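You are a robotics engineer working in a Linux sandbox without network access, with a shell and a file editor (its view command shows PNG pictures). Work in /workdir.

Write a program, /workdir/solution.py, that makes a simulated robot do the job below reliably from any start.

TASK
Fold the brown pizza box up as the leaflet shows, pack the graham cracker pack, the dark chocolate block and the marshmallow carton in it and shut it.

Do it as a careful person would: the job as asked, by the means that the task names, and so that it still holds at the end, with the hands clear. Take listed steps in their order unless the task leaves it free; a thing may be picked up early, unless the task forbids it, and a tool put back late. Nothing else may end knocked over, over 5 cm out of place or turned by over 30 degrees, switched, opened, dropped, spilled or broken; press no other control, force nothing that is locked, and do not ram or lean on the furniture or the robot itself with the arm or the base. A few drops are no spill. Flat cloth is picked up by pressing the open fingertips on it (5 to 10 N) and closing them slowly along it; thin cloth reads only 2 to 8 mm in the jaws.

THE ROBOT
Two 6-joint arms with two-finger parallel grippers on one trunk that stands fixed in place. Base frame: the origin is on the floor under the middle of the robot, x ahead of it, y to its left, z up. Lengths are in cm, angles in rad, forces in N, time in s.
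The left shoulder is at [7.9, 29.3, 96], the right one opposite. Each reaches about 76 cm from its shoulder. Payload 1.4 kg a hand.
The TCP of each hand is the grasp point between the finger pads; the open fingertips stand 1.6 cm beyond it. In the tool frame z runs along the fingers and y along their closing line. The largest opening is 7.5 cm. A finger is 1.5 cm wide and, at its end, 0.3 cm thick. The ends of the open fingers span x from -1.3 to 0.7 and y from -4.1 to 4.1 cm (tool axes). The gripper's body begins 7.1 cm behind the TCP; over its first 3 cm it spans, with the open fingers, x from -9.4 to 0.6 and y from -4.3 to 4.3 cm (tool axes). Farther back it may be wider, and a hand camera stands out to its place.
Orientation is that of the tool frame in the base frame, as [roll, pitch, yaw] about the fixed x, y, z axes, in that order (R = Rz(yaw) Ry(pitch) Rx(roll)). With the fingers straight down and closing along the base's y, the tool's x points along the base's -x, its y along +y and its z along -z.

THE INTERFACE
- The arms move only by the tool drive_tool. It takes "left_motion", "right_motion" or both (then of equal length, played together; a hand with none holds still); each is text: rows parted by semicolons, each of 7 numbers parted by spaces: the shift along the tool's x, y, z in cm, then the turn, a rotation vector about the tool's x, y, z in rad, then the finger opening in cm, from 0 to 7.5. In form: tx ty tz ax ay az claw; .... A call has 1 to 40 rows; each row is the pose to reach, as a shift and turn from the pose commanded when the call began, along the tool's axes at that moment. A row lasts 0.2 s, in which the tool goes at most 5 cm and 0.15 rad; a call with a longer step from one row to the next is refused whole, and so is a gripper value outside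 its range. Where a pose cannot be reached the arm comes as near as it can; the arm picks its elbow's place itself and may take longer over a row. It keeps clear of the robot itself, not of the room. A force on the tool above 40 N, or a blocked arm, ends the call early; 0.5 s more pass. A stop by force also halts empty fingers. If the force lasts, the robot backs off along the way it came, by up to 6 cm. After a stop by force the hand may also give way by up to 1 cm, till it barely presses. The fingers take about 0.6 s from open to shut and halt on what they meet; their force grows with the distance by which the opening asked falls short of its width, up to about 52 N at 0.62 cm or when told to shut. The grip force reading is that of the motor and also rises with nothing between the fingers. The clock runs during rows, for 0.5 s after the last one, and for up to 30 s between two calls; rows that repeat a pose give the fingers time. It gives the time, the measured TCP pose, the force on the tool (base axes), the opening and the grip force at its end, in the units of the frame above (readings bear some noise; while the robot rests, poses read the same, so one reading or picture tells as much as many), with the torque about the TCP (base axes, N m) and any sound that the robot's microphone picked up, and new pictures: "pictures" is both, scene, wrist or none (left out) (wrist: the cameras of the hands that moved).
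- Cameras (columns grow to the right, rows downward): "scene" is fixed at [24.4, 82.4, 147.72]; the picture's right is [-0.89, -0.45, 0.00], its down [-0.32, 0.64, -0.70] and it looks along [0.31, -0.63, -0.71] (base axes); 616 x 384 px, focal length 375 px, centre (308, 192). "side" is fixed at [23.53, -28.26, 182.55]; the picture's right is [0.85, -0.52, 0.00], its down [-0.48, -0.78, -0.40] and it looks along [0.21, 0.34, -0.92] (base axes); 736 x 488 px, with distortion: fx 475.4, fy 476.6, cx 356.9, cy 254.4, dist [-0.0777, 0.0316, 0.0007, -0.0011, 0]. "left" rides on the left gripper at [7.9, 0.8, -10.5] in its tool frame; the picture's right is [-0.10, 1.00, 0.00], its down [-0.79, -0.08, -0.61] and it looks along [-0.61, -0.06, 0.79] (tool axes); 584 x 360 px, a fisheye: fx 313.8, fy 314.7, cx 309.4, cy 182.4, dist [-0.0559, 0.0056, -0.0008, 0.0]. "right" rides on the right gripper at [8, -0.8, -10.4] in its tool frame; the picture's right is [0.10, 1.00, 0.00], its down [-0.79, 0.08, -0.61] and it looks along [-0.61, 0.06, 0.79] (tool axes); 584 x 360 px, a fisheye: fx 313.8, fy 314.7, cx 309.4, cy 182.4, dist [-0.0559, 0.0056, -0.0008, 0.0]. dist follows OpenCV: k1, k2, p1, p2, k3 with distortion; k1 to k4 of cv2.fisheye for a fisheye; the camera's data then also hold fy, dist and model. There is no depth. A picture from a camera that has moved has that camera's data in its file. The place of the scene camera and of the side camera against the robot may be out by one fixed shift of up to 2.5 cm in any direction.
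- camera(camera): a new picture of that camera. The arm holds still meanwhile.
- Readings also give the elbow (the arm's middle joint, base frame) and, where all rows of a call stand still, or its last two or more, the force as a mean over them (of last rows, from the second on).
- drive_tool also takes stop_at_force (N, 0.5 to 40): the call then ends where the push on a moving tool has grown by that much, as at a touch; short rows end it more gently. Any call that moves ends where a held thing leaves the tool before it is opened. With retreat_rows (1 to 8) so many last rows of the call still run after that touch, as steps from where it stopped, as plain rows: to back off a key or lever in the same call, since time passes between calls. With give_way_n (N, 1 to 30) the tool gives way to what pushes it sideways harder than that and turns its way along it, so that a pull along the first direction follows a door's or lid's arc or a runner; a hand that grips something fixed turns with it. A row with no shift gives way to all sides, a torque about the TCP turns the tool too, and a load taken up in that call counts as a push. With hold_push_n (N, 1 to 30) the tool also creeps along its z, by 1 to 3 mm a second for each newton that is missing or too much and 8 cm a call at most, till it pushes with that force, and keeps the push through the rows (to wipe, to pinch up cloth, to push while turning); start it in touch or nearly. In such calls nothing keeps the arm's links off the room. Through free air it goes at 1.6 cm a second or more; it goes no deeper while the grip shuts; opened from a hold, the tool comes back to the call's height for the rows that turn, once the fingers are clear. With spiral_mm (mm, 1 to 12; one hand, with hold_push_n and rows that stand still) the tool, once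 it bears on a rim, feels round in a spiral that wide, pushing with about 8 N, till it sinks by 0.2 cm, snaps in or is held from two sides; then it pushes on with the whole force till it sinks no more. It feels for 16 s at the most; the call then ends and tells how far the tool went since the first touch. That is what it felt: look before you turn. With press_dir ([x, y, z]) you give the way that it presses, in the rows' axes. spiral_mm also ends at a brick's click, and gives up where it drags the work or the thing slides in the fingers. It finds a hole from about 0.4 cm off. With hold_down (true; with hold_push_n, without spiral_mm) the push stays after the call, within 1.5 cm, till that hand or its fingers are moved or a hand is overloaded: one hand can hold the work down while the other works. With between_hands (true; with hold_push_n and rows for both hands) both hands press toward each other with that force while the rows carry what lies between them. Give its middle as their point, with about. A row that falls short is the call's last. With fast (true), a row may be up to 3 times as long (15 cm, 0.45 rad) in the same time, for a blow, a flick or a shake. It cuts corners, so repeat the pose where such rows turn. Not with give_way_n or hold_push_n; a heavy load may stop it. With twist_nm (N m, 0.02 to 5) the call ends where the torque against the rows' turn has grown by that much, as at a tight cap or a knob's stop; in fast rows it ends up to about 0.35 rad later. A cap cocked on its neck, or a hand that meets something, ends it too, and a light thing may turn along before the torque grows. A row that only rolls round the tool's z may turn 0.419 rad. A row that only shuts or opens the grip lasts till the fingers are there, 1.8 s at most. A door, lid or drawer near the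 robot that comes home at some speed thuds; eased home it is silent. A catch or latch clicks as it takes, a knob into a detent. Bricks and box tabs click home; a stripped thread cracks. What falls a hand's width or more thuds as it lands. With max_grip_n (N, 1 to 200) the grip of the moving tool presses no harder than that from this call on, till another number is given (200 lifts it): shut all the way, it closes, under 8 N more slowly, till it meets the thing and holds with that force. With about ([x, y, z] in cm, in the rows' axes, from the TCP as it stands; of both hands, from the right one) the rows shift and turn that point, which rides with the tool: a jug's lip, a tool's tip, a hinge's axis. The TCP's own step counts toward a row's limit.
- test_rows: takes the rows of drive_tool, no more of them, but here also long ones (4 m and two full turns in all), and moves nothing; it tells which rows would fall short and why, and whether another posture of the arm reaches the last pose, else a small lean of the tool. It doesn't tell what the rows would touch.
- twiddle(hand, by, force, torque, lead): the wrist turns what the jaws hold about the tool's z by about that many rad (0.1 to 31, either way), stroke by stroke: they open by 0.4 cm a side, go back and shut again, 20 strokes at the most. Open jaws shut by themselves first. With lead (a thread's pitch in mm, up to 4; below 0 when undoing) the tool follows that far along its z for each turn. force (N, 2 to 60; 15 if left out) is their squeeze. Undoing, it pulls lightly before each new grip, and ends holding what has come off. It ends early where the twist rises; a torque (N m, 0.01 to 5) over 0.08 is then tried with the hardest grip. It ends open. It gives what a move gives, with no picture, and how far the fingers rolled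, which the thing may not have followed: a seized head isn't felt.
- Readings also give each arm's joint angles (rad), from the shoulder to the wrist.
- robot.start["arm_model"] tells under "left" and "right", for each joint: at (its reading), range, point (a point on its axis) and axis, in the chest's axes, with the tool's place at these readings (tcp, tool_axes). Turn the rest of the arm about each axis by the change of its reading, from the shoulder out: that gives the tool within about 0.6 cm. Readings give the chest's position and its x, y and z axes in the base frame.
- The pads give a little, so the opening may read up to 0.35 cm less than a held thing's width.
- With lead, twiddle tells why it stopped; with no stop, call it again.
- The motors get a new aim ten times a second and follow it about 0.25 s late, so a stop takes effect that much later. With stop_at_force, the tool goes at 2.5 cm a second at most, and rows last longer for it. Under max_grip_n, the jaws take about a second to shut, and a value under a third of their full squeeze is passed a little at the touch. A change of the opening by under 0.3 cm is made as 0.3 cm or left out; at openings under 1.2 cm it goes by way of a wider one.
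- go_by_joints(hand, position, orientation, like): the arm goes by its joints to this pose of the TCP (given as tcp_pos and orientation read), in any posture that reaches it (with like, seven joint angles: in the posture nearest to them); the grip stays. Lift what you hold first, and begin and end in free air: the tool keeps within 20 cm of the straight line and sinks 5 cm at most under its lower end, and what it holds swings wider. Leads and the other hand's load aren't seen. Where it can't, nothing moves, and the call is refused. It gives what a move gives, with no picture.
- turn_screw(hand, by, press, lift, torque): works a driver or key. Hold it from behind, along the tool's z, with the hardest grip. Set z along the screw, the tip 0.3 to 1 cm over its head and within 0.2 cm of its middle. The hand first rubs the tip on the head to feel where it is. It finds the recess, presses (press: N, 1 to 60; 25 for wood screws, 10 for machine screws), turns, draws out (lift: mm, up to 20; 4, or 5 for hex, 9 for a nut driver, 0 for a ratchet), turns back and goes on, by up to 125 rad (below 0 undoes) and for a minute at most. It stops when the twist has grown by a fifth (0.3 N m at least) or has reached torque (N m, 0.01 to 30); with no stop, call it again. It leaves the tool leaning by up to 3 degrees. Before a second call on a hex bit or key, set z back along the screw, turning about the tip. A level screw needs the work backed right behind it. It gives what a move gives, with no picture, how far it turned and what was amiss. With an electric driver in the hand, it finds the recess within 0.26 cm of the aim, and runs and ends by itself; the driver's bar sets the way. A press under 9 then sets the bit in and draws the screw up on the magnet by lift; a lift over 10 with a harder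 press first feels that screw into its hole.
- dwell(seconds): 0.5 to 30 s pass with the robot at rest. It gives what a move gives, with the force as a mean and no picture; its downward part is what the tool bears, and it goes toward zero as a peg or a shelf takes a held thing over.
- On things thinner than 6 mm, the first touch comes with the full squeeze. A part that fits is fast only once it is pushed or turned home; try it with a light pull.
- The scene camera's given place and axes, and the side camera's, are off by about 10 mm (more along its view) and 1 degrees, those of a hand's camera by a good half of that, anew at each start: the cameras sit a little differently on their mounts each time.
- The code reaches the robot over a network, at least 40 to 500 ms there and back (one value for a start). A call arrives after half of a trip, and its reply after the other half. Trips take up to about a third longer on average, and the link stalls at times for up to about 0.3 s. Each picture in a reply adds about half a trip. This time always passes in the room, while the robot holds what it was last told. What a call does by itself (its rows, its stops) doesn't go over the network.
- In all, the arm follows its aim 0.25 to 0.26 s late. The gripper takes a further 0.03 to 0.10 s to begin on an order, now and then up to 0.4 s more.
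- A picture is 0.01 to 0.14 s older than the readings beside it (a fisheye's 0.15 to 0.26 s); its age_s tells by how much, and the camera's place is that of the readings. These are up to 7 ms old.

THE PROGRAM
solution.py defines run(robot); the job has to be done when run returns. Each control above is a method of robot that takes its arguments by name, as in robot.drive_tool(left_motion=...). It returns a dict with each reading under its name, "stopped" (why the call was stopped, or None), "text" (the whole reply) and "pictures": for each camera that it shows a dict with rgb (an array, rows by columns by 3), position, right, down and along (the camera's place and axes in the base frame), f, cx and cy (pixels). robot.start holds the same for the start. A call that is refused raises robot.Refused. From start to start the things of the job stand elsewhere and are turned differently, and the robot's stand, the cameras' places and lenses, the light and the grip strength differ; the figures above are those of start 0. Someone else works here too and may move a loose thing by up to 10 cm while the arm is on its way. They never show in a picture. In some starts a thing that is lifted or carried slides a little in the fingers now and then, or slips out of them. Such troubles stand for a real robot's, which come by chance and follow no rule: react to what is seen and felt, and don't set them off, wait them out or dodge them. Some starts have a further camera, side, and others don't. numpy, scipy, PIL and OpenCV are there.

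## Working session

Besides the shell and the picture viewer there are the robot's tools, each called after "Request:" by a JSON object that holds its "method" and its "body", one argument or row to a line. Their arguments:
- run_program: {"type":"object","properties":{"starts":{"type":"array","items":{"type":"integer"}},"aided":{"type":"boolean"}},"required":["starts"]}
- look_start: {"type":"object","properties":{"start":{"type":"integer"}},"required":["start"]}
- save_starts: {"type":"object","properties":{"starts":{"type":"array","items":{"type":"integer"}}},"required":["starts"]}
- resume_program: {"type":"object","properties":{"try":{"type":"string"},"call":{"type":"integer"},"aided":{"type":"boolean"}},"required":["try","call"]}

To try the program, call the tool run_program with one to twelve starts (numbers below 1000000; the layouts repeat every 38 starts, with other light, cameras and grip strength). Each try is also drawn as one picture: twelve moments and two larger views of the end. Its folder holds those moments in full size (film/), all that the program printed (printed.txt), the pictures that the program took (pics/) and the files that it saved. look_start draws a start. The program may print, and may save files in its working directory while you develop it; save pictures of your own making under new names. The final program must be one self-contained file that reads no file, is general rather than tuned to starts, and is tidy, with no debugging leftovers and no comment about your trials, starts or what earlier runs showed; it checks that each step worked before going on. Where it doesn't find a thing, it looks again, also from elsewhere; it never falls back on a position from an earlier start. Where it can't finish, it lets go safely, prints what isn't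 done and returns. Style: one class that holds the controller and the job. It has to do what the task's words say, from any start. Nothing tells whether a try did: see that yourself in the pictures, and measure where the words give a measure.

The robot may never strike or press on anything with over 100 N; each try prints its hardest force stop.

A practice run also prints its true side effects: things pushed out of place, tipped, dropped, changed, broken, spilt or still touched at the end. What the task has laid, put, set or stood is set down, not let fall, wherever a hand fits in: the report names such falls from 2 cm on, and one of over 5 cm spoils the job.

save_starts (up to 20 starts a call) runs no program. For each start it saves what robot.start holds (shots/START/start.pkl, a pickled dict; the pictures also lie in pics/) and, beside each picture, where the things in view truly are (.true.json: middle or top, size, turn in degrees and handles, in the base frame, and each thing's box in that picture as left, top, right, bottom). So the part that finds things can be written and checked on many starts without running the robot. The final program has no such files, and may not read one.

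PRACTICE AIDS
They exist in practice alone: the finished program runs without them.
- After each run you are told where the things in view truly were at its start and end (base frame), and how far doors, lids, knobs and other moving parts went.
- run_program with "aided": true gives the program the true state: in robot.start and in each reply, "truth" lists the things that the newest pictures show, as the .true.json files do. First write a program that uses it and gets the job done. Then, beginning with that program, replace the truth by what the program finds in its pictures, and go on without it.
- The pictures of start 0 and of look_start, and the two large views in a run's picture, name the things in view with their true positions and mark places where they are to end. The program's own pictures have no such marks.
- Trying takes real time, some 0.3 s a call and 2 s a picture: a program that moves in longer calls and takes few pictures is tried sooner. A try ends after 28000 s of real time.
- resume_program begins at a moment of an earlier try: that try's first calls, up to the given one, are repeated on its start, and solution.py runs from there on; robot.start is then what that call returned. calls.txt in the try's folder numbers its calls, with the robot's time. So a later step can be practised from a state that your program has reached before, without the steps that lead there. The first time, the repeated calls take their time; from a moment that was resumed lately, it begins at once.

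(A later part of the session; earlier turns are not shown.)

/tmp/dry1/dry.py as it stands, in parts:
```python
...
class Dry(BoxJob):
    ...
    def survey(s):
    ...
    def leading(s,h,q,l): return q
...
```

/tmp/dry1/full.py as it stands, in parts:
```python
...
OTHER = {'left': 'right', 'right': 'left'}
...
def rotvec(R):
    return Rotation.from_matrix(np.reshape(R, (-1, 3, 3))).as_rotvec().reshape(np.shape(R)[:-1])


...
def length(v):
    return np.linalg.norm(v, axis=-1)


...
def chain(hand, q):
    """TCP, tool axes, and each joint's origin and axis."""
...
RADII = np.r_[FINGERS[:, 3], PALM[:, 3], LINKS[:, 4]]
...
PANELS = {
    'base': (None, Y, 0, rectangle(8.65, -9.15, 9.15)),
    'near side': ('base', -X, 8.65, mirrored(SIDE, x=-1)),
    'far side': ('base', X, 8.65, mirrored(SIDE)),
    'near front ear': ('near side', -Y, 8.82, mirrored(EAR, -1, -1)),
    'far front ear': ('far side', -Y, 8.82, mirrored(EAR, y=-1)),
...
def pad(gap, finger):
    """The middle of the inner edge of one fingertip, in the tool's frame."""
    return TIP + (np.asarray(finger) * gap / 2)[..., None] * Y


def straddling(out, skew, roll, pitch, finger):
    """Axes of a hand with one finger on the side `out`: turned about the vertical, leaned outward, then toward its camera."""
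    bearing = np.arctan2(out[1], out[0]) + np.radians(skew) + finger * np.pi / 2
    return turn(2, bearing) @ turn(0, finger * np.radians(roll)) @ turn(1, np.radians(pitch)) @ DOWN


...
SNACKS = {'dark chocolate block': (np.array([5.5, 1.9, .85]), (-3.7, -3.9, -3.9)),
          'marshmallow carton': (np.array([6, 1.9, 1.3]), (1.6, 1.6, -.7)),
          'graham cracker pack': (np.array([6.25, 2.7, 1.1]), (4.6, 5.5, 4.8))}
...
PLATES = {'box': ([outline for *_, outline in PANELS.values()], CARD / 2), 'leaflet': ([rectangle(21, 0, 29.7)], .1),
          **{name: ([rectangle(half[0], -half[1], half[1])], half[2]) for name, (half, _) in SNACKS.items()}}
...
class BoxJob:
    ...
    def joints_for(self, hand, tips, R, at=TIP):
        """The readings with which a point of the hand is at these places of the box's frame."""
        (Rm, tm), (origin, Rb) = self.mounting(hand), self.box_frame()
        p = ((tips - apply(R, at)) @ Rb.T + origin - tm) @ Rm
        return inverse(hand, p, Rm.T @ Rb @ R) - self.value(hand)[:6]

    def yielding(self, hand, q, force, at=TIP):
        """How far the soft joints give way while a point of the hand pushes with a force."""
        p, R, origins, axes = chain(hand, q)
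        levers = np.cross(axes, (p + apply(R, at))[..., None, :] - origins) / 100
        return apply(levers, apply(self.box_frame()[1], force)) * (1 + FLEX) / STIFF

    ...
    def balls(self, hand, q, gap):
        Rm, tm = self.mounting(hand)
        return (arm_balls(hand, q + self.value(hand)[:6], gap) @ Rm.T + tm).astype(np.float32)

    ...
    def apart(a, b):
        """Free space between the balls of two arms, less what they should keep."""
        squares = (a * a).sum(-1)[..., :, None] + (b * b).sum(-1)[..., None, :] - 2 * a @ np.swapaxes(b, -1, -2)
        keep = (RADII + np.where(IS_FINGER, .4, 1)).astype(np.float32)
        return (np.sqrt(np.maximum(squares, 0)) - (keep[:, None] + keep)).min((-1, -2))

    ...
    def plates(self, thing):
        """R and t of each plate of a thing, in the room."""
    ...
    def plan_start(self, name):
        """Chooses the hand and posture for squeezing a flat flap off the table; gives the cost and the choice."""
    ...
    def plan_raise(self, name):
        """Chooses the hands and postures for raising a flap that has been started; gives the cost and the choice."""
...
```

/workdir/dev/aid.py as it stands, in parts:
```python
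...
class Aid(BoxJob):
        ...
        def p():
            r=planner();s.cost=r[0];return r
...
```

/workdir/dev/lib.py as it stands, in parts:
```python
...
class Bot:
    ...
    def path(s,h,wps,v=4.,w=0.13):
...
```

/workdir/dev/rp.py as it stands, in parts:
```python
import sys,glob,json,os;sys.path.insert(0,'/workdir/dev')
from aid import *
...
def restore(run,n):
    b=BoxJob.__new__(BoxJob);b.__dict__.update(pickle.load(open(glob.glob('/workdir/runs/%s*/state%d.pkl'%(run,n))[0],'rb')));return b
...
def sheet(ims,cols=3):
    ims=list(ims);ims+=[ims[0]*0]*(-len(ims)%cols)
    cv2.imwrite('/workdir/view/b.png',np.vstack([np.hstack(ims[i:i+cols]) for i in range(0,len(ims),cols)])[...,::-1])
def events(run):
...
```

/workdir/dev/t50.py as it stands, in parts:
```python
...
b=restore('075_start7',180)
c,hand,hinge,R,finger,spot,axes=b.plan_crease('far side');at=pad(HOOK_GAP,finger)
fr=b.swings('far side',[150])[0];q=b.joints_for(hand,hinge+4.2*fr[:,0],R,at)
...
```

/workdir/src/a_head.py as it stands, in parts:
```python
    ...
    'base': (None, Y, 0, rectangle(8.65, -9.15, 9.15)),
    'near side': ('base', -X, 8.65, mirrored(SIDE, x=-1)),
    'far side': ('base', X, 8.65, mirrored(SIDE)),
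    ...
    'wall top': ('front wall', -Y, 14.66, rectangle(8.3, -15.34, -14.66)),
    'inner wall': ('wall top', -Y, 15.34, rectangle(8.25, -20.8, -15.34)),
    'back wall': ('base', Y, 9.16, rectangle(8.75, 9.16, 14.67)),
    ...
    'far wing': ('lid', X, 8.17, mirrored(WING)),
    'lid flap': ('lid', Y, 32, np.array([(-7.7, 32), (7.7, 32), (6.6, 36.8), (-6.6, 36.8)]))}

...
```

```bash
cd /workdir; grep -l "click" runs/*/log.txt | tr '\n' ' '; echo; for f in $(grep -l "click" runs/0[3-6]*/log.txt | tail -3); do echo $f; grep -B7 -A2 -m1 "click" $f | sed 's/  */ /g' | cut -c1-200; done
```

```text
runs/062_start37/log.txt runs/063_start37/log.txt runs/075_start2/log.txt 
runs/062_start37/log.txt
 [90.0, 70.8, 109.3] [ 0. -8.52 0.22] 10.7 0.91
#206 r 30 at [ 6.8 -8.7 5.9] F 0 0 25 g0.0 | 39.0 9.7 y-5 t0 ns=90 fs=90 nfe=90 ffe=90 nbe=-15 fbe=-3 fw=90 wt=71 iw=109
 [89.9, 71.1, 109.0] [ 0. -8.52 0.22] 10.6 0.91
#207 l pinch at [-2.1 -8.7 1.3] F 0 0 0 g0.9 | 39.0 9.7 y-5 t0 ns=90 fs=90 nfe=90 ffe=90 nbe=-15 fbe=-3 fw=90 wt=74 iw=106
 [89.8, 73.8, 106.4] [ 0. -8.52 0.19] 5.9 0.93
#208 l pinch at [-2.1 -8.7 1.3] F 0 0 0 g0.9 | 39.0 9.7 y-5 t0 ns=90 fs=90 nfe=90 ffe=90 nbe=-15 fbe=-3 fw=90 wt=74 iw=106
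 [89.8, 74.2, 106.0] [ 0. -8.52 0.19] 5.6 0.93
 >> heard: click, click
 >>> heard: click, click
#209 l open at [-2.2 -8.7 1.3] F -1 0 1 g1.3 | 39.0 9.7 y-5 t0 ns=90 fs=90 nfe=90 ffe=90 nbe=-15 fbe=-3 fw=90 wt=81 iw=98
runs/063_start37/log.txt
 [90.1, 67.1, 112.9] [ 0. -8.52 0.26] 47.8 0.83
#192 r up at [-0.2 -9. 0.6] F -1 -1 -9 g0.9 | 38.6 9.8 y-2 t0 ns=90 fs=90 nfe=90 ffe=90 nbe=-15 fbe=-3 fw=90 wt=69 iw=111
 [90.0, 68.9, 111.1] [ 0. -8.52 0.24] 4.8 0.91
#193 r down at [-0.1 -8.8 0.9] F 0 1 2 g0.9 | 38.6 9.8 y-2 t0 ns=90 fs=90 nfe=90 ffe=90 nbe=-15 fbe=-3 fw=90 wt=70 iw=110
 [90.0, 70.1, 110.0] [ 0. -8.52 0.23] 4.6 0.91
#194 r down at [-0. -8.8 0.8] F -1 0 6 g0.9 | 38.6 9.8 y-2 t0 ns=90 fs=90 nfe=90 ffe=90 nbe=-15 fbe=-3 fw=90 wt=77 iw=103
 [89.7, 77.2, 103.1] [ 0. -8.52 0.15] 5.7 0.93
 >> heard: click, click
 >>> heard: click, click
#195 r down at [-0. -8.7 0.6] F -1 0 8 g0.9 | 38.6 9.8 y-2 t0 ns=90 fs=90 nfe=90 ffe=90 nbe=-15 fbe=-3 fw=90 wt=80 iw=100
```

```bash
cd /workdir; cat > dev/t52.py <<'E'
import sys;sys.path.insert(0,'/workdir/dev')
from rp import *
from dry import Dry
b=restore('075_start1',74);b.tried=[]
c,hand,R,bend,spot,axes=b.plan_raise('near side');o=OTHER[hand]
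qo=b.joints_for(o,spot,axes);ql=b.leading(o,qo,b.yielding(o,qo,-27*Z));q=b.joints_for(hand,np.array([-15.3,0,8]),R,pad(5,bend[1]))
for x in(qo,ql):
    A,B=b.balls(hand,q,5),b.balls(o,x,0);d=length(A[:,None]-B)-RADII[:,None]-RADII;print('apart',b.apart(A,B),np.array(np.unravel_index(d.argmin(),d.shape))-len(RADII))
for run,n,name in(('073_start0',117,'far side'),('073_start0',42,'near side'),('075_start2',232,'inner wall'),('075_start2',491,'lid flap')):
    b=restore(run,n);b.tried=[];c,hand,pivot,skew,pitch,finger=b.plan_start(name);R=straddling(PANELS[name][1],skew,2.4,pitch,finger);at=pad(7,-finger)
    q=b.joints_for(hand,pivot,R,at);l=b.yielding(hand,q,-27*Z,at)+b.yielding(hand,q,-5*Z,pad(7,finger));A,B=chain(hand,q),chain(hand,q+l);print(name,length(A[0]-B[0]),length(rotvec(A[1].T@B[1])))
im=np.full((2*330,4*300,3),255,np.uint8)
for k,n in enumerate((10,14,24,35,4,5,31,33)):
    d=Dry(n);d.survey();o=np.array([k%4*300+150,k//4*330+320]);P=lambda p:np.int32(o+np.c_[-p[:,1],-p[:,0]]*[2.5,2.5])
    cv2.polylines(im,[P(d.top)],True,(200,150,100))
    for t,c in(('box',(0,100,150)),('leaflet',(0,0,0)),*zip(SNACKS,((0,120,0),(200,0,200),(0,180,220)))):
        R,tt=d.plates(t)
        for ol,r,x in zip(PLATES[t][0],R,tt): cv2.polylines(im,[P(np.c_[ol,0*ol[:,0]]@r.T+x)],True,c)
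    for y in(30,-30): cv2.circle(im,tuple(P(np.array([[6,y]]))[0].tolist()),5,(0,0,255))
    cv2.putText(im,str(n),tuple((o+[0,-5]).tolist()),0,.6,(0,0,0))
cv2.imwrite('/workdir/view/b.png',im)
E
OMP_NUM_THREADS=1 python3 dev/t52.py
```

```text
apart 2.7407494 [-3 -9]
apart 1.771594 [-3 -9]
far side 11.692840185693077 0.14857120600902363
near side 11.002451130530487 0.31058436995363947
inner wall 11.35542397374311 0.3352064909749048
lid flap 6.574360954507699 0.02510585708600216
```

View /workdir/view/b.png

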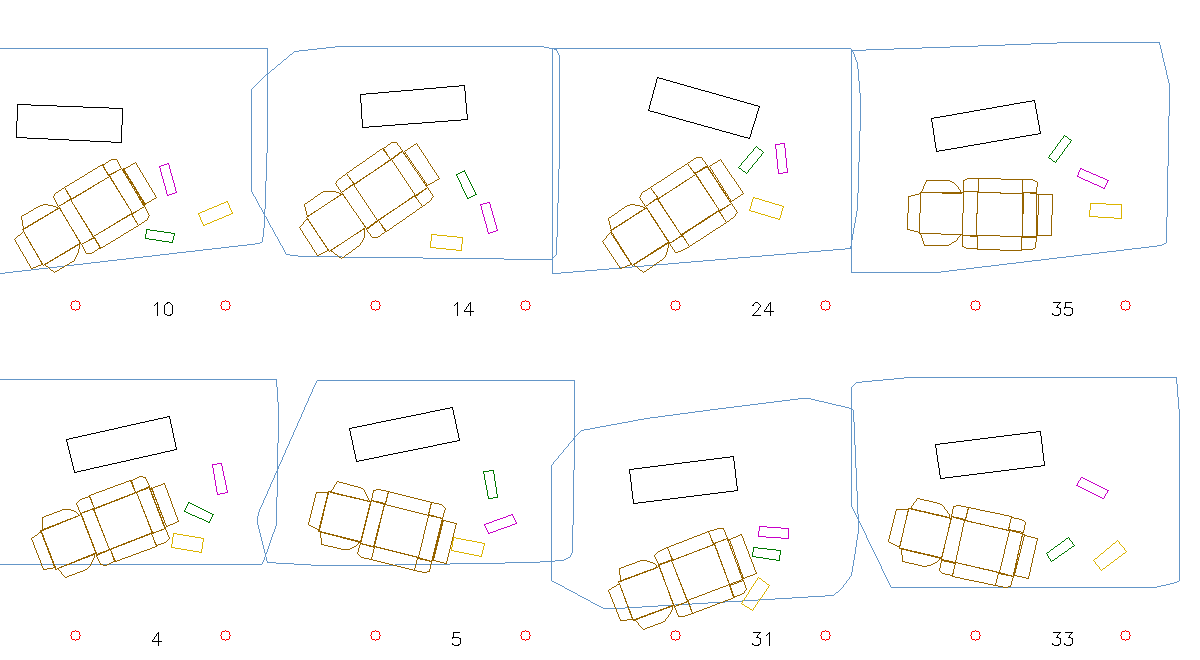

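```bash
cd /workdir; wc -l src/*; cat src/a_head* src/b_view*
```

```text
   312 src/a_head.py
   104 src/b_view.py
   328 src/c_rig.py
   354 src/d_see.py
   205 src/e_fold.py
    46 src/f_ears.py
    84 src/g_front.py
   106 src/h_lid.py
   103 src/i_pack.py
    80 src/j_shut.py
   175 src/k_job.py
  1897 total
"""Folds a pizza box from its flat blank, packs three snacks in it and shuts it.

Lengths are in cm, forces in N, creases in degrees. The box's frame has its origin on the table under the
middle of the base, y toward the lid, x toward the far side and z up.
"""
from contextlib import suppress

import cv2
import numpy as np
from scipy.spatial import ConvexHull
from scipy.spatial.transform import Rotation

# ---------------------------------------------------------------- the robot

HANDS = ('left', 'right')
OTHER = {'left': 'right', 'right': 'left'}
SIGN = {'left': -1, 'right': 1}
CHEST = np.array([6., 0, 96])
UPPER, FORE, WRIST, FLANGE = 26.4, (24.5, 6.0), 7.4, (4.4, 0.0, 16.63)
LOW = np.array([-2.58, -1.54, 0.035, -1.536, 0.035, -2.06])
HIGH = np.array([3.02, 2.06, 3.05, 1.536, 3.107, 2.06])
STIFF = np.array([80., 80, 80, 10, 10, 10])
FLEX = .1
MOST_LAG = 11.
TOOL = np.array([[0., 0, 1], [0, 1, 0], [-1, 0, 0]])
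TIP = np.array([-.05, 0, 1.6])
X, Y, Z = np.eye(3)
DOWN = np.diag([1., -1, -1])


def turn(axis, angle):
    """Rotation matrices about a coordinate axis."""
    c, s = np.cos(angle), np.sin(angle)
    i, j = (axis + 1) % 3, (axis + 2) % 3
    R = np.zeros(np.shape(angle) + (3, 3))
    R[..., axis, axis] = 1
    R[..., i, i], R[..., j, j], R[..., j, i], R[..., i, j] = c, c, s, -s
    return R


def rotation(vector):
    vector = np.array(vector, float)
    return Rotation.from_rotvec(vector.reshape(-1, 3)).as_matrix().reshape(vector.shape + (3,))


def rotvec(R):
    return Rotation.from_matrix(np.reshape(R, (-1, 3, 3))).as_rotvec().reshape(np.shape(R)[:-1])


def apply(R, v):
    return (R @ np.asarray(v, float)[..., None])[..., 0]


def length(v):
    return np.linalg.norm(v, axis=-1)


def unit(v):
    return v / (length(v)[..., None] + 1e-12)


def grid(*values):
    """All combinations of the values, one flat array for each."""
    return [a.ravel().astype(float) for a in np.meshgrid(*values, indexing='ij')]


def leaning(lean, toward, camera):
    """Axes of a hand that points down, its camera at one bearing, and is then leaned toward another."""
    lean, toward, camera = np.radians(np.broadcast_arrays(lean, toward, camera))
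    return turn(2, toward) @ turn(1, lean) @ turn(2, camera - toward) @ DOWN


def chain(hand, q):
    """TCP, tool axes, and each joint's origin and axis."""
    s = SIGN[hand]
    R0 = turn(2, s * q[..., 0])
    R1 = R0 @ turn(1, q[..., 1])
    R2 = R1 @ turn(1, q[..., 2] - np.pi / 2)
    R3 = R2 @ turn(1, q[..., 3])
    R = R3 @ turn(2, s * (np.pi / 2 - q[..., 4])) @ turn(0, s * q[..., 5]) @ TOOL
    shoulder = CHEST - 30 * s * Y + 2 * R0[..., 0]
    elbow = shoulder + UPPER * R1[..., 2]
    wrist = elbow + FORE[0] * R2[..., 0] + FORE[1] * R2[..., 2]
    flange = wrist + WRIST * R3[..., 0]
    origins = np.stack([shoulder - 2 * R0[..., 0], shoulder, elbow, wrist, flange, flange], -2)
    axes = np.stack([s * R0[..., 2], R0[..., 1], R0[..., 1], R0[..., 1], -s * R3[..., 2], s * R[..., 2]], -2)
    return flange + apply(R, FLANGE), R, origins, axes


def inverse(hand, p, R):
    """Joint angles of a pose; beyond the reach, the elbow's angle falls far below its range."""
    s = SIGN[hand]
    w = p - apply(R, FLANGE) - CHEST + 30 * s * Y
    swing = np.arctan2(w[..., 1], w[..., 0])
    M = turn(2, -swing) @ R @ TOOL.T
    pitch = np.arctan2(-M[..., 2, 0], M[..., 0, 0])
    yaw = np.arcsin(np.clip(M[..., 1, 0], -1, 1))
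    roll = np.arctan2(-M[..., 1, 2], M[..., 1, 1])
    out = np.hypot(w[..., 0], w[..., 1]) - 2 - WRIST * np.cos(pitch)
    up = w[..., 2] + WRIST * np.sin(pitch)
    fore = np.hypot(*FORE)
    c = (out ** 2 + up ** 2 - UPPER ** 2 - fore ** 2) / (2 * UPPER * fore)
    bend = np.arccos(np.clip(c, -1, 1))
    shoulder = np.arctan2(out, up) - np.arctan2(fore * np.sin(bend), UPPER + fore * np.cos(bend))
    elbow = bend + np.arctan2(FORE[1], FORE[0])
    wrist = pitch - shoulder - elbow + np.pi / 2
    return np.stack([s * swing, shoulder, np.where(c < 1, elbow, -c), wrist, np.pi / 2 - s * yaw, s * roll], -1)


def slack(q):
    """How far the joints are from their ends; a nearly straight elbow counts as an end."""
    return np.minimum(np.minimum(q - LOW, HIGH - q).min(-1), .5 * (q[..., 2] - .45))


def finger_section(depth):
    """Least x, greatest x and thickness of a finger, so far behind its tip."""
    return -.8 - .78 * depth, .7 + 0 * depth, np.minimum(.3 + .23 * depth, 1.4)


def finger_balls():
    balls = []
    for depth, count in ((.3, 2), (1.2, 3), (2.4, 3), (3.8, 3), (5.4, 4), (7.2, 4)):
        low, high, thick = finger_section(depth)
        r = thick / 2 + .1
        balls += [(x, side * thick / 2, 1.6 - depth, r) for x in np.linspace(low + r, high - r, count) for side in (-1, 1)]
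    return np.array(balls)


FINGERS = finger_balls()
PALM = np.array([(x, y, -9, 2.1) for x in (-7.4, -4.4, -1.4) for y in (-2.4, 2.4)] + [(-8.6, y, -6.4, 1.2) for y in (-4.6, 4.6)]
                + [(-4.4, 0, -13, 3.3), (3.5, 0, -12, 1.3), (8.7, 0, -12, 2.2)])
# balls round the links: how many joints lie before the link, the place in its frame, the radius
LINKS = np.array([(2, 0, 0, 13.2, 4.6), (2, 0, 0, 19.8, 4.6), (2, 0, -.5, 26.4, 5.2)] + [(3, x, 0, z, 4.1) for x, z in ((6, 4), (12, 6), (19, 5.6), (25, 6))]
                 + [(4, 1.8, 0, 1, 4.5), (4, 5, 0, 7.3, 3.3), (4, 8.5, 0, 7.3, 3.4), (4, 7.4, 0, 2.5, 3.2), (4, 7.4, 0, -1, 3.4)])
RADII = np.r_[FINGERS[:, 3], PALM[:, 3], LINKS[:, 4]]
IS_FINGER = np.arange(len(RADII)) < len(FINGERS)
IS_ROOT = np.flatnonzero(FINGERS[:, 2] < -3)
LANDMARKS = [0, len(FINGERS) + len(PALM) - 1, len(RADII) - 1]
# the costs of a plan
EASY, COLLIDING, HOPELESS = 6, 20, 40


def arm_balls(hand, q, gap):
    """Middles of the balls, with RADII, that wrap the fingers, the hand and the arm."""
    p, R, origins, _ = chain(hand, q)
    joint = LINKS[:, 0].astype(int) - 1
    pitches = (np.cumsum(q[..., 1:4], -1) - [0, np.pi / 2, np.pi / 2])[..., joint - 1]
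    links = origins[..., joint, :] + apply(turn(1, pitches), LINKS[:, 1:4]) @ turn(2, -SIGN[hand] * q[..., 0])
    spread = np.r_[np.sign(FINGERS[:, 1]), np.zeros(len(PALM))][:, None] * Y / 2
    local = np.r_[FINGERS, PALM][:, :3] + np.asarray(gap, float)[..., None, None] * spread
    return np.concatenate([p[..., None, :] + local @ np.swapaxes(R, -1, -2), links], -2)


def distance_to_block(points, block):
    middle, R, half = block
    d = np.abs((points - middle) @ R) - half
    return length(np.maximum(d, 0)) + np.minimum(d.max(-1), 0)


def clear_of_trunk(balls):
    """Free space between the robot's body and a hand and forearm, less what they should keep."""
    blocks = ((0, 0, 82), (16.5, 45, 5.5)), ((-6, 0, 100), (8, 13, 60)), ((6, 30, 92), (8, 7, 7)), ((6, -30, 92), (8, 7, 7))
    outer = np.r_[:len(RADII) - len(LINKS), -7:0]
    return np.min([(distance_to_block(balls[..., outer, :], (middle, np.eye(3), half)) - RADII[outer]).min(-1) for middle, half in blocks], 0) - .3


# ---------------------------------------------------------------- the blank

CARD = .3


def mirrored(outline, x=1, y=1):
    return (np.array(outline) * [x, y])[::x * y]


def rectangle(half_width, start, end):
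    return np.array([(-half_width, start), (half_width, start), (half_width, end), (-half_width, end)])


SIDE = [(8.65, -8.82), (14.15, -8.82), (14.15, 8.82), (8.65, 8.82)]
EAR = [(8.95, 8.82), (14.0, 8.82), (14.0, 12.9), (13.1, 14.7), (8.95, 14.7)]
WING = [(8.17, 15.3), (9.3, 15.75), (10.9, 17.1), (12.2, 18.9), (12.95, 20.6), (12.95, 29.7), (8.17, 31.4)]
# name: parent, the way from its crease to its free edge, the crease's place along that way, outline; all lying flat
PANELS = {
    'base': (None, Y, 0, rectangle(8.65, -9.15, 9.15)),
    'near side': ('base', -X, 8.65, mirrored(SIDE, x=-1)),
    'far side': ('base', X, 8.65, mirrored(SIDE)),
    'near front ear': ('near side', -Y, 8.82, mirrored(EAR, -1, -1)),
    'far front ear': ('far side', -Y, 8.82, mirrored(EAR, y=-1)),
    'near back ear': ('near side', Y, 8.82, mirrored(EAR, x=-1)),
    'far back ear': ('far side', Y, 8.82, mirrored(EAR)),
    'front wall': ('base', -Y, 9.15, rectangle(8.75, -14.66, -9.15)),
    'wall top': ('front wall', -Y, 14.66, rectangle(8.3, -15.34, -14.66)),
    'inner wall': ('wall top', -Y, 15.34, rectangle(8.25, -20.8, -15.34)),
    'back wall': ('base', Y, 9.16, rectangle(8.75, 9.16, 14.67)),
    'lid': ('back wall', Y, 14.67, rectangle(8.3, 14.67, 32)),
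    'near wing': ('lid', -X, 8.17, mirrored(WING, x=-1)),
    'far wing': ('lid', X, 8.17, mirrored(WING)),
    'lid flap': ('lid', Y, 32, np.array([(-7.7, 32), (7.7, 32), (6.6, 36.8), (-6.6, 36.8)]))}


def panel_frames(folds):
    """For each panel, R and t that take a point of its middle plane, as it lay flat, to the box's frame."""
    frames = {}
    for name, (parent, out, crease, _) in PANELS.items():
        if parent is None:
            frames[name] = np.eye(3), CARD / 2 * Z
            continue
        R = turn(int(out[0] != 0), (out[1] - out[0]) * np.radians(folds[name]))
        Rp, tp = frames[parent]
        frames[name] = Rp @ R, tp + Rp @ (crease * (out - R @ out))
    return frames


def width_of(name):
    _, out, crease, outline = PANELS[name]
    return (outline @ out[:2]).max() - crease


def hinge_of(name, place=0.):
    """A point on a flap's crease in the flat blank, so far from the middle of its free edge."""
    _, out, crease, outline = PANELS[name]
    along = np.cross(Z, out)
    edge = outline[outline @ out[:2] > crease + width_of(name) - .01]
    return crease * out + np.multiply.outer(edge.mean(0) @ along[:2] + place, along) + CARD / 2 * Z


def pinching(name, states, point, bearing, finger):
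    """Fingertip places and axes, for each state (second axis), of hands (first axis) that pinch a panel.

    The fingertips are at a point of the flat blank and come from a bearing in its plane.
    """
    R, t = map(np.array, zip(*(panel_frames(folds)[name] for folds in states)))
    flat = turn(2, np.radians(bearing)) @ turn(1, np.pi / 2) @ turn(2, finger * np.pi / 2) @ DOWN
    return apply(R, np.asarray(point, float)[..., None, :]) + t, R @ flat[..., None, :, :]


def outside(outline, points):
    """How far points lie outside a convex outline; below zero within it."""
    along = np.roll(outline, -1, 0) - outline
    normals = unit(np.c_[along[:, 1], -along[:, 0]])
    return (points[..., :2] @ normals.T - (outline * normals).sum(1)).max(-1)


def finger_rims(gap, finger, depth):
    """Points on the long edges of both fingers, or of the one on that side, from the middle of the tip."""
    low, high, thick = finger_section(depth)
    return np.concatenate([np.c_[x, side * (gap / 2 + y), 1.6 - depth] for x in (low, high) for y in (0 * thick, thick)
                           for side in ((finger,) if finger else (-1, 1))]) - TIP - finger * gap / 2 * Y


def just_touching(name, folds, tip, R, gap, away, finger=0):
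    """Shifts fingertips along `away` to where the fingers (both, or the one on that side) just touch a panel."""
    rims = finger_rims(gap, finger, np.arange(0, 6, .12))
    Rp, tp = panel_frames(folds)[name]
    shifts = np.arange(4, -2, -.05)
    points = (tip + rims @ R.T + shifts[:, None, None] * away - tp) @ Rp
    hit = ((np.abs(points[..., 2]) < CARD / 2 + .03) & (outside(PANELS[name][3], points) < 0)).any(1)
    return tip + away * (shifts[hit.argmax()] if hit.any() else 0)


LID = 'back wall', 'lid', 'lid flap'
FRONT = 'front wall', 'wall top', 'inner wall'
LID_OVER = 97, 23, -30
LIFT_GAP, EAR_GAP, HOOK_GAP = 5., 4., 1.6
# how much farther fingertips go than the thing that they drag
SLIP = 1.2
# how far from its edge the inner finger stands while a flap is squeezed, how far the hand then rolls, and the places along the flap
SQUEEZES = {'near side': (6.7, 28, (0, -4, 4)), 'far side': (6.7, 28, (0, -4, 4)), 'inner wall': (5.6, 34, (-2, 2)), 'lid flap': (6, 30, (0, -3, 3))}
# where the blank is held down while a side is lifted, and while it is creased, each with a cost
LIFT_HOLDS = {'near side': [(3, 0, 0), (6, 0, .3), (4, 3, .5), (4, -3, .5)], 'far side': [(-1, 0, 0), (-3, 0, .2), (-2, -4, .5), (-2, 4, .5)]}
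CREASE_HOLDS = [(0, -13, 0), (0, 13, 0), (0, 18, .2), (0, -18, .2)]


def pad(gap, finger):
    """The middle of the inner edge of one fingertip, in the tool's frame."""
    return TIP + (np.asarray(finger) * gap / 2)[..., None] * Y


def straddling(out, skew, roll, pitch, finger):
    """Axes of a hand with one finger on the side `out`: turned about the vertical, leaned outward, then toward its camera."""
    bearing = np.arctan2(out[1], out[0]) + np.radians(skew) + finger * np.pi / 2
    return turn(2, bearing) @ turn(0, finger * np.radians(roll)) @ turn(1, np.radians(pitch)) @ DOWN


def lowest(R, gap=0, finger=0):
    """How far the lowest corner of the shut fingertips, or of one finger, lies under their middle."""
    return -(finger_rims(gap, finger, np.zeros(1)) @ R[2]).min()


def poor_catch(R, out):
    """A cost for a finger's pad that would ride over a flat edge, or hang over it, rather than catch it."""
    rims = np.array([(x, 0, -depth) for depth in (0, 4.) for x in finger_section(depth)[:2]]) @ np.swapaxes(R, -1, -2)
    lead, height = -(rims @ out), rims[..., 2]
    low = height[:, :2].argmin(1)
    rows = np.arange(len(R))
    lead, height = lead - lead[rows, low][:, None], height - height[rows, low][:, None]
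    blunt = np.where(height[rows, 1 - low] > .08, lead[rows, 1 - low] - .3 * height[rows, 1 - low], 0)
    overhang = (lead[:, 2:] / np.maximum(height[:, 2:], .1)).max(1)
    return (10 * np.maximum(blunt, 0)) ** 2 + (np.maximum(overhang, 0) / .2) ** 2


def overhang(R, way):
    """How far a finger's long edges lean that way, for each cm of height."""
    edges = np.array([(0, 0, -1), (-.78, 0, -1)]) @ np.swapaxes(R, -1, -2)
    return (edges @ way / np.maximum(edges[..., 2], .1)).max(-1)


# in the order of packing: half sizes; the middle's y in the box as it passes the rim, as it lands and at the end
SNACKS = {'dark chocolate block': (np.array([5.5, 1.9, .85]), (-3.7, -3.9, -3.9)),
          'marshmallow carton': (np.array([6, 1.9, 1.3]), (1.6, 1.6, -.7)),
          'graham cracker pack': (np.array([6.25, 2.7, 1.1]), (4.6, 5.5, 4.8))}


# ---------------------------------------------------------------- pictures

LEAFLET_SLOPE, LEAFLET_HALF = 1.1, np.array([21, 9.7, 13.3])
# the flat, convex plates of each thing: outlines and half thickness
PLATES = {'box': ([outline for *_, outline in PANELS.values()], CARD / 2), 'leaflet': ([rectangle(21, 0, 29.7)], .1),
          **{name: ([rectangle(half[0], -half[1], half[1])], half[2]) for name, (half, _) in SNACKS.items()}}
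# hues in degrees and least saturation
COLOURS = {'box': (-8, 16, .25), 'dark chocolate block': (65, 140, .15), 'marshmallow carton': (-75, -14, .15), 'graham cracker pack': (15, 45, .45)}
# the mix of red, green and blue that falls at a thing's edge, but not at a shadow's
TINTS = {'dark chocolate block': (-.9, 1.6, -.7), 'marshmallow carton': (1, -1.2, .3), **dict.fromkeys(('box', 'leaflet', 'graham cracker pack'), (1, 0, -.8))}
# everything that is estimated from pictures, and how well it is known at first
ARM_ERRORS = [.05] * 6 + [1] * 3 + [.02] * 3 + [.7] * 3 + [.02] * 3
UNKNOWNS = {'left': ARM_ERRORS, 'right': ARM_ERRORS, 'scene': [2] * 3 + [.02] * 3, 'side': [2] * 3 + [.02] * 3, 'shake': [.06] * 3 + [.003] * 3, 'table': [3],
            **dict.fromkeys(PLATES, [0] * 3), **dict.fromkeys(PANELS, [0])}
SLOTS = {name: np.arange(end - len(errors), end) for (name, errors), end in zip(UNKNOWNS.items(), np.cumsum([*map(len, UNKNOWNS.values())]))}


def rim_samples(outlines, step=.6):
    """Evenly spaced points round plates: the plate's number, the point and the way out."""
    samples = []
    for number, outline in enumerate(outlines):
        for a, b in zip(outline, np.roll(outline, -1, 0)):
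            count, along = int(length(b - a) / step), unit(b - a)
            samples += [(number, (*(a + t * (b - a)), 0), (along[1], -along[0], 0)) for t in (np.arange(count) + .5) / max(count, 1)]
    return [np.array(column) for column in zip(*samples)]


RIMS = {thing: rim_samples(outlines) for thing, (outlines, _) in PLATES.items()}


def pose_of(picture):
    """A camera's place and axes as its picture tells them."""
    return np.array(picture['position']), Rotation.from_matrix(np.array([picture[axis] for axis in ('right', 'down', 'along')]).T).as_matrix()


def pixels(picture, points):
    """Where points of a camera's frame appear; those behind it land far outside."""
    x, y, z = np.moveaxis(points, -1, 0)
    k, r = picture.get('dist', [0] * 5), np.hypot(x, y) + 1e-9
    angle = np.arctan2(r, z)
    if picture.get('model') == 'fisheye':
        scale = angle * np.polyval([*k[3::-1], 1], angle ** 2) / r
        u, v = x * scale, y * scale
    else:
        u, v = x / r * np.tan(np.minimum(angle, 1)), y / r * np.tan(np.minimum(angle, 1))
        square = u * u + v * v
        scale = np.polyval([k[4], k[1], k[0], 1], square)
        u, v = u * scale + 2 * k[2] * u * v + k[3] * (square + 2 * u * u), v * scale + k[2] * (square + 2 * v * v) + 2 * k[3] * u * v
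    return np.stack([picture['cx'] + picture['f'] * u, picture['cy'] + picture.get('fy', picture['f']) * v], -1)


def sample(image, uv):
    """An image's values at the nearest pixels, zero beyond its border."""
    u, v = np.moveaxis(np.rint(uv).astype(int), -1, 0)
    return image[v.clip(0, image.shape[0] - 1), u.clip(0, image.shape[1] - 1)] * ((u >= 0) & (u < image.shape[1]) & (v >= 0) & (v < image.shape[0]))


def colour_maps(rgb):
    """Sorts a picture's pixels by colour. For each thing: 1 where it has that colour, -1 on what may lie round it, else 0."""
    smooth = cv2.GaussianBlur(rgb.astype(np.float32), (0, 0), .8)
    red, green, blue = np.moveaxis(np.log(smooth + 6), -1, 0)
    warm, lush, light = red - blue, green - (red + blue) / 2, smooth.mean(-1)
    bluish = (warm < -.06) & (np.abs(lush - .06) < .09) & (light > 45)
    if bluish.mean() > .04:
        warm, lush = warm - np.clip(np.median(warm[bluish]) + .26, -.15, .15), lush - np.median(lush[bluish]) + .06
    table = (warm < -.11) & (np.abs(lush - .055) < .085) & (light > 22)
    hue, saturation = np.degrees(np.arctan2(lush, warm)), np.hypot(lush, warm)
    maps = {thing: (hue > low) & (hue < high) & (saturation > least) & (light > 18) & ~table for thing, (low, high, least) in COLOURS.items()}
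    maps['leaflet'] = (saturation < .22) & (warm > -.05) & (light > 110)
    card = maps['box'] = maps['box'] & ~maps['graham cracker pack']
    maps = {thing: np.float32(own) - (table | card if thing in SNACKS else table) for thing, own in maps.items()}
    return {**maps, 'table': table, 'smooth': smooth}


def find_edges(picture, thing, uv, normals, widths):
    """How far along each normal a thing's colour gives way to the table's; nan where it does not within the width."""
    steps = np.arange(-widths.max() - 5, widths.max() + 5.1, .5)
    spots = (uv[:, None] + steps[:, None] * normals[:, None]).astype(np.float32)
    profiles = cv2.remap(picture['smooth'], spots, None, cv2.INTER_LINEAR)
    own, k = sample(picture[thing], spots), np.arange(10, len(steps) - 10)
    inner = (own[:, k - 5] > 0) | (own[:, k - 8] > 0) if thing in COLOURS else own[:, k - 7] > 0
    valid = inner & (own[:, k - 7] >= 0) & (own[:, k + 6] < 0) & (own[:, k + 10] < 0) & (np.abs(steps[k]) <= widths[:, None])
    tint = profiles @ np.float32(TINTS[thing])
    fall = (tint[:, k - 2] - tint[:, k + 2]) * valid
    best, rows = fall.argmax(1).clip(1, len(k) - 2), np.arange(len(uv))
    before, peak, after = (fall[rows, best + i] for i in (-1, 0, 1))
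    offsets = steps[k][best] + .25 * np.clip((before - after) / np.minimum(before - 2 * peak + after, -1e-6), -1, 1)
    return np.where((peak > 3) & (before > 0) & (after > 0), offsets, np.nan)


def find_fingertip(image, guess, reach=40):
    """The top of the dark finger that rises into a window round a pixel."""
    u, v = np.rint(guess).astype(int)
    window = cv2.resize(image[v - reach:v + reach + 14, u - reach:u + reach], None, fx=4, fy=4, interpolation=cv2.INTER_CUBIC)
    _, dark = cv2.threshold(window.clip(0, 255).astype(np.uint8), 0, 1, cv2.THRESH_OTSU + cv2.THRESH_BINARY_INV)
    count, labels, stats, _ = cv2.connectedComponentsWithStats(dark)
    rising = [k for k in range(1, count) if stats[k, 1] + stats[k, 3] == len(window) and 4 < stats[k, 1] < len(window) - 40]
    if not rising:
        return np.full(2, np.nan)
    finger = labels == max(rising, key=lambda k: stats[k, 4])
    top = np.argmax(finger.sum(1) >= 8)
    return (np.array([np.flatnonzero(finger[top + 6]).mean(), top]) + .5) / 4 - .5 + [u - reach, v - reach]
```

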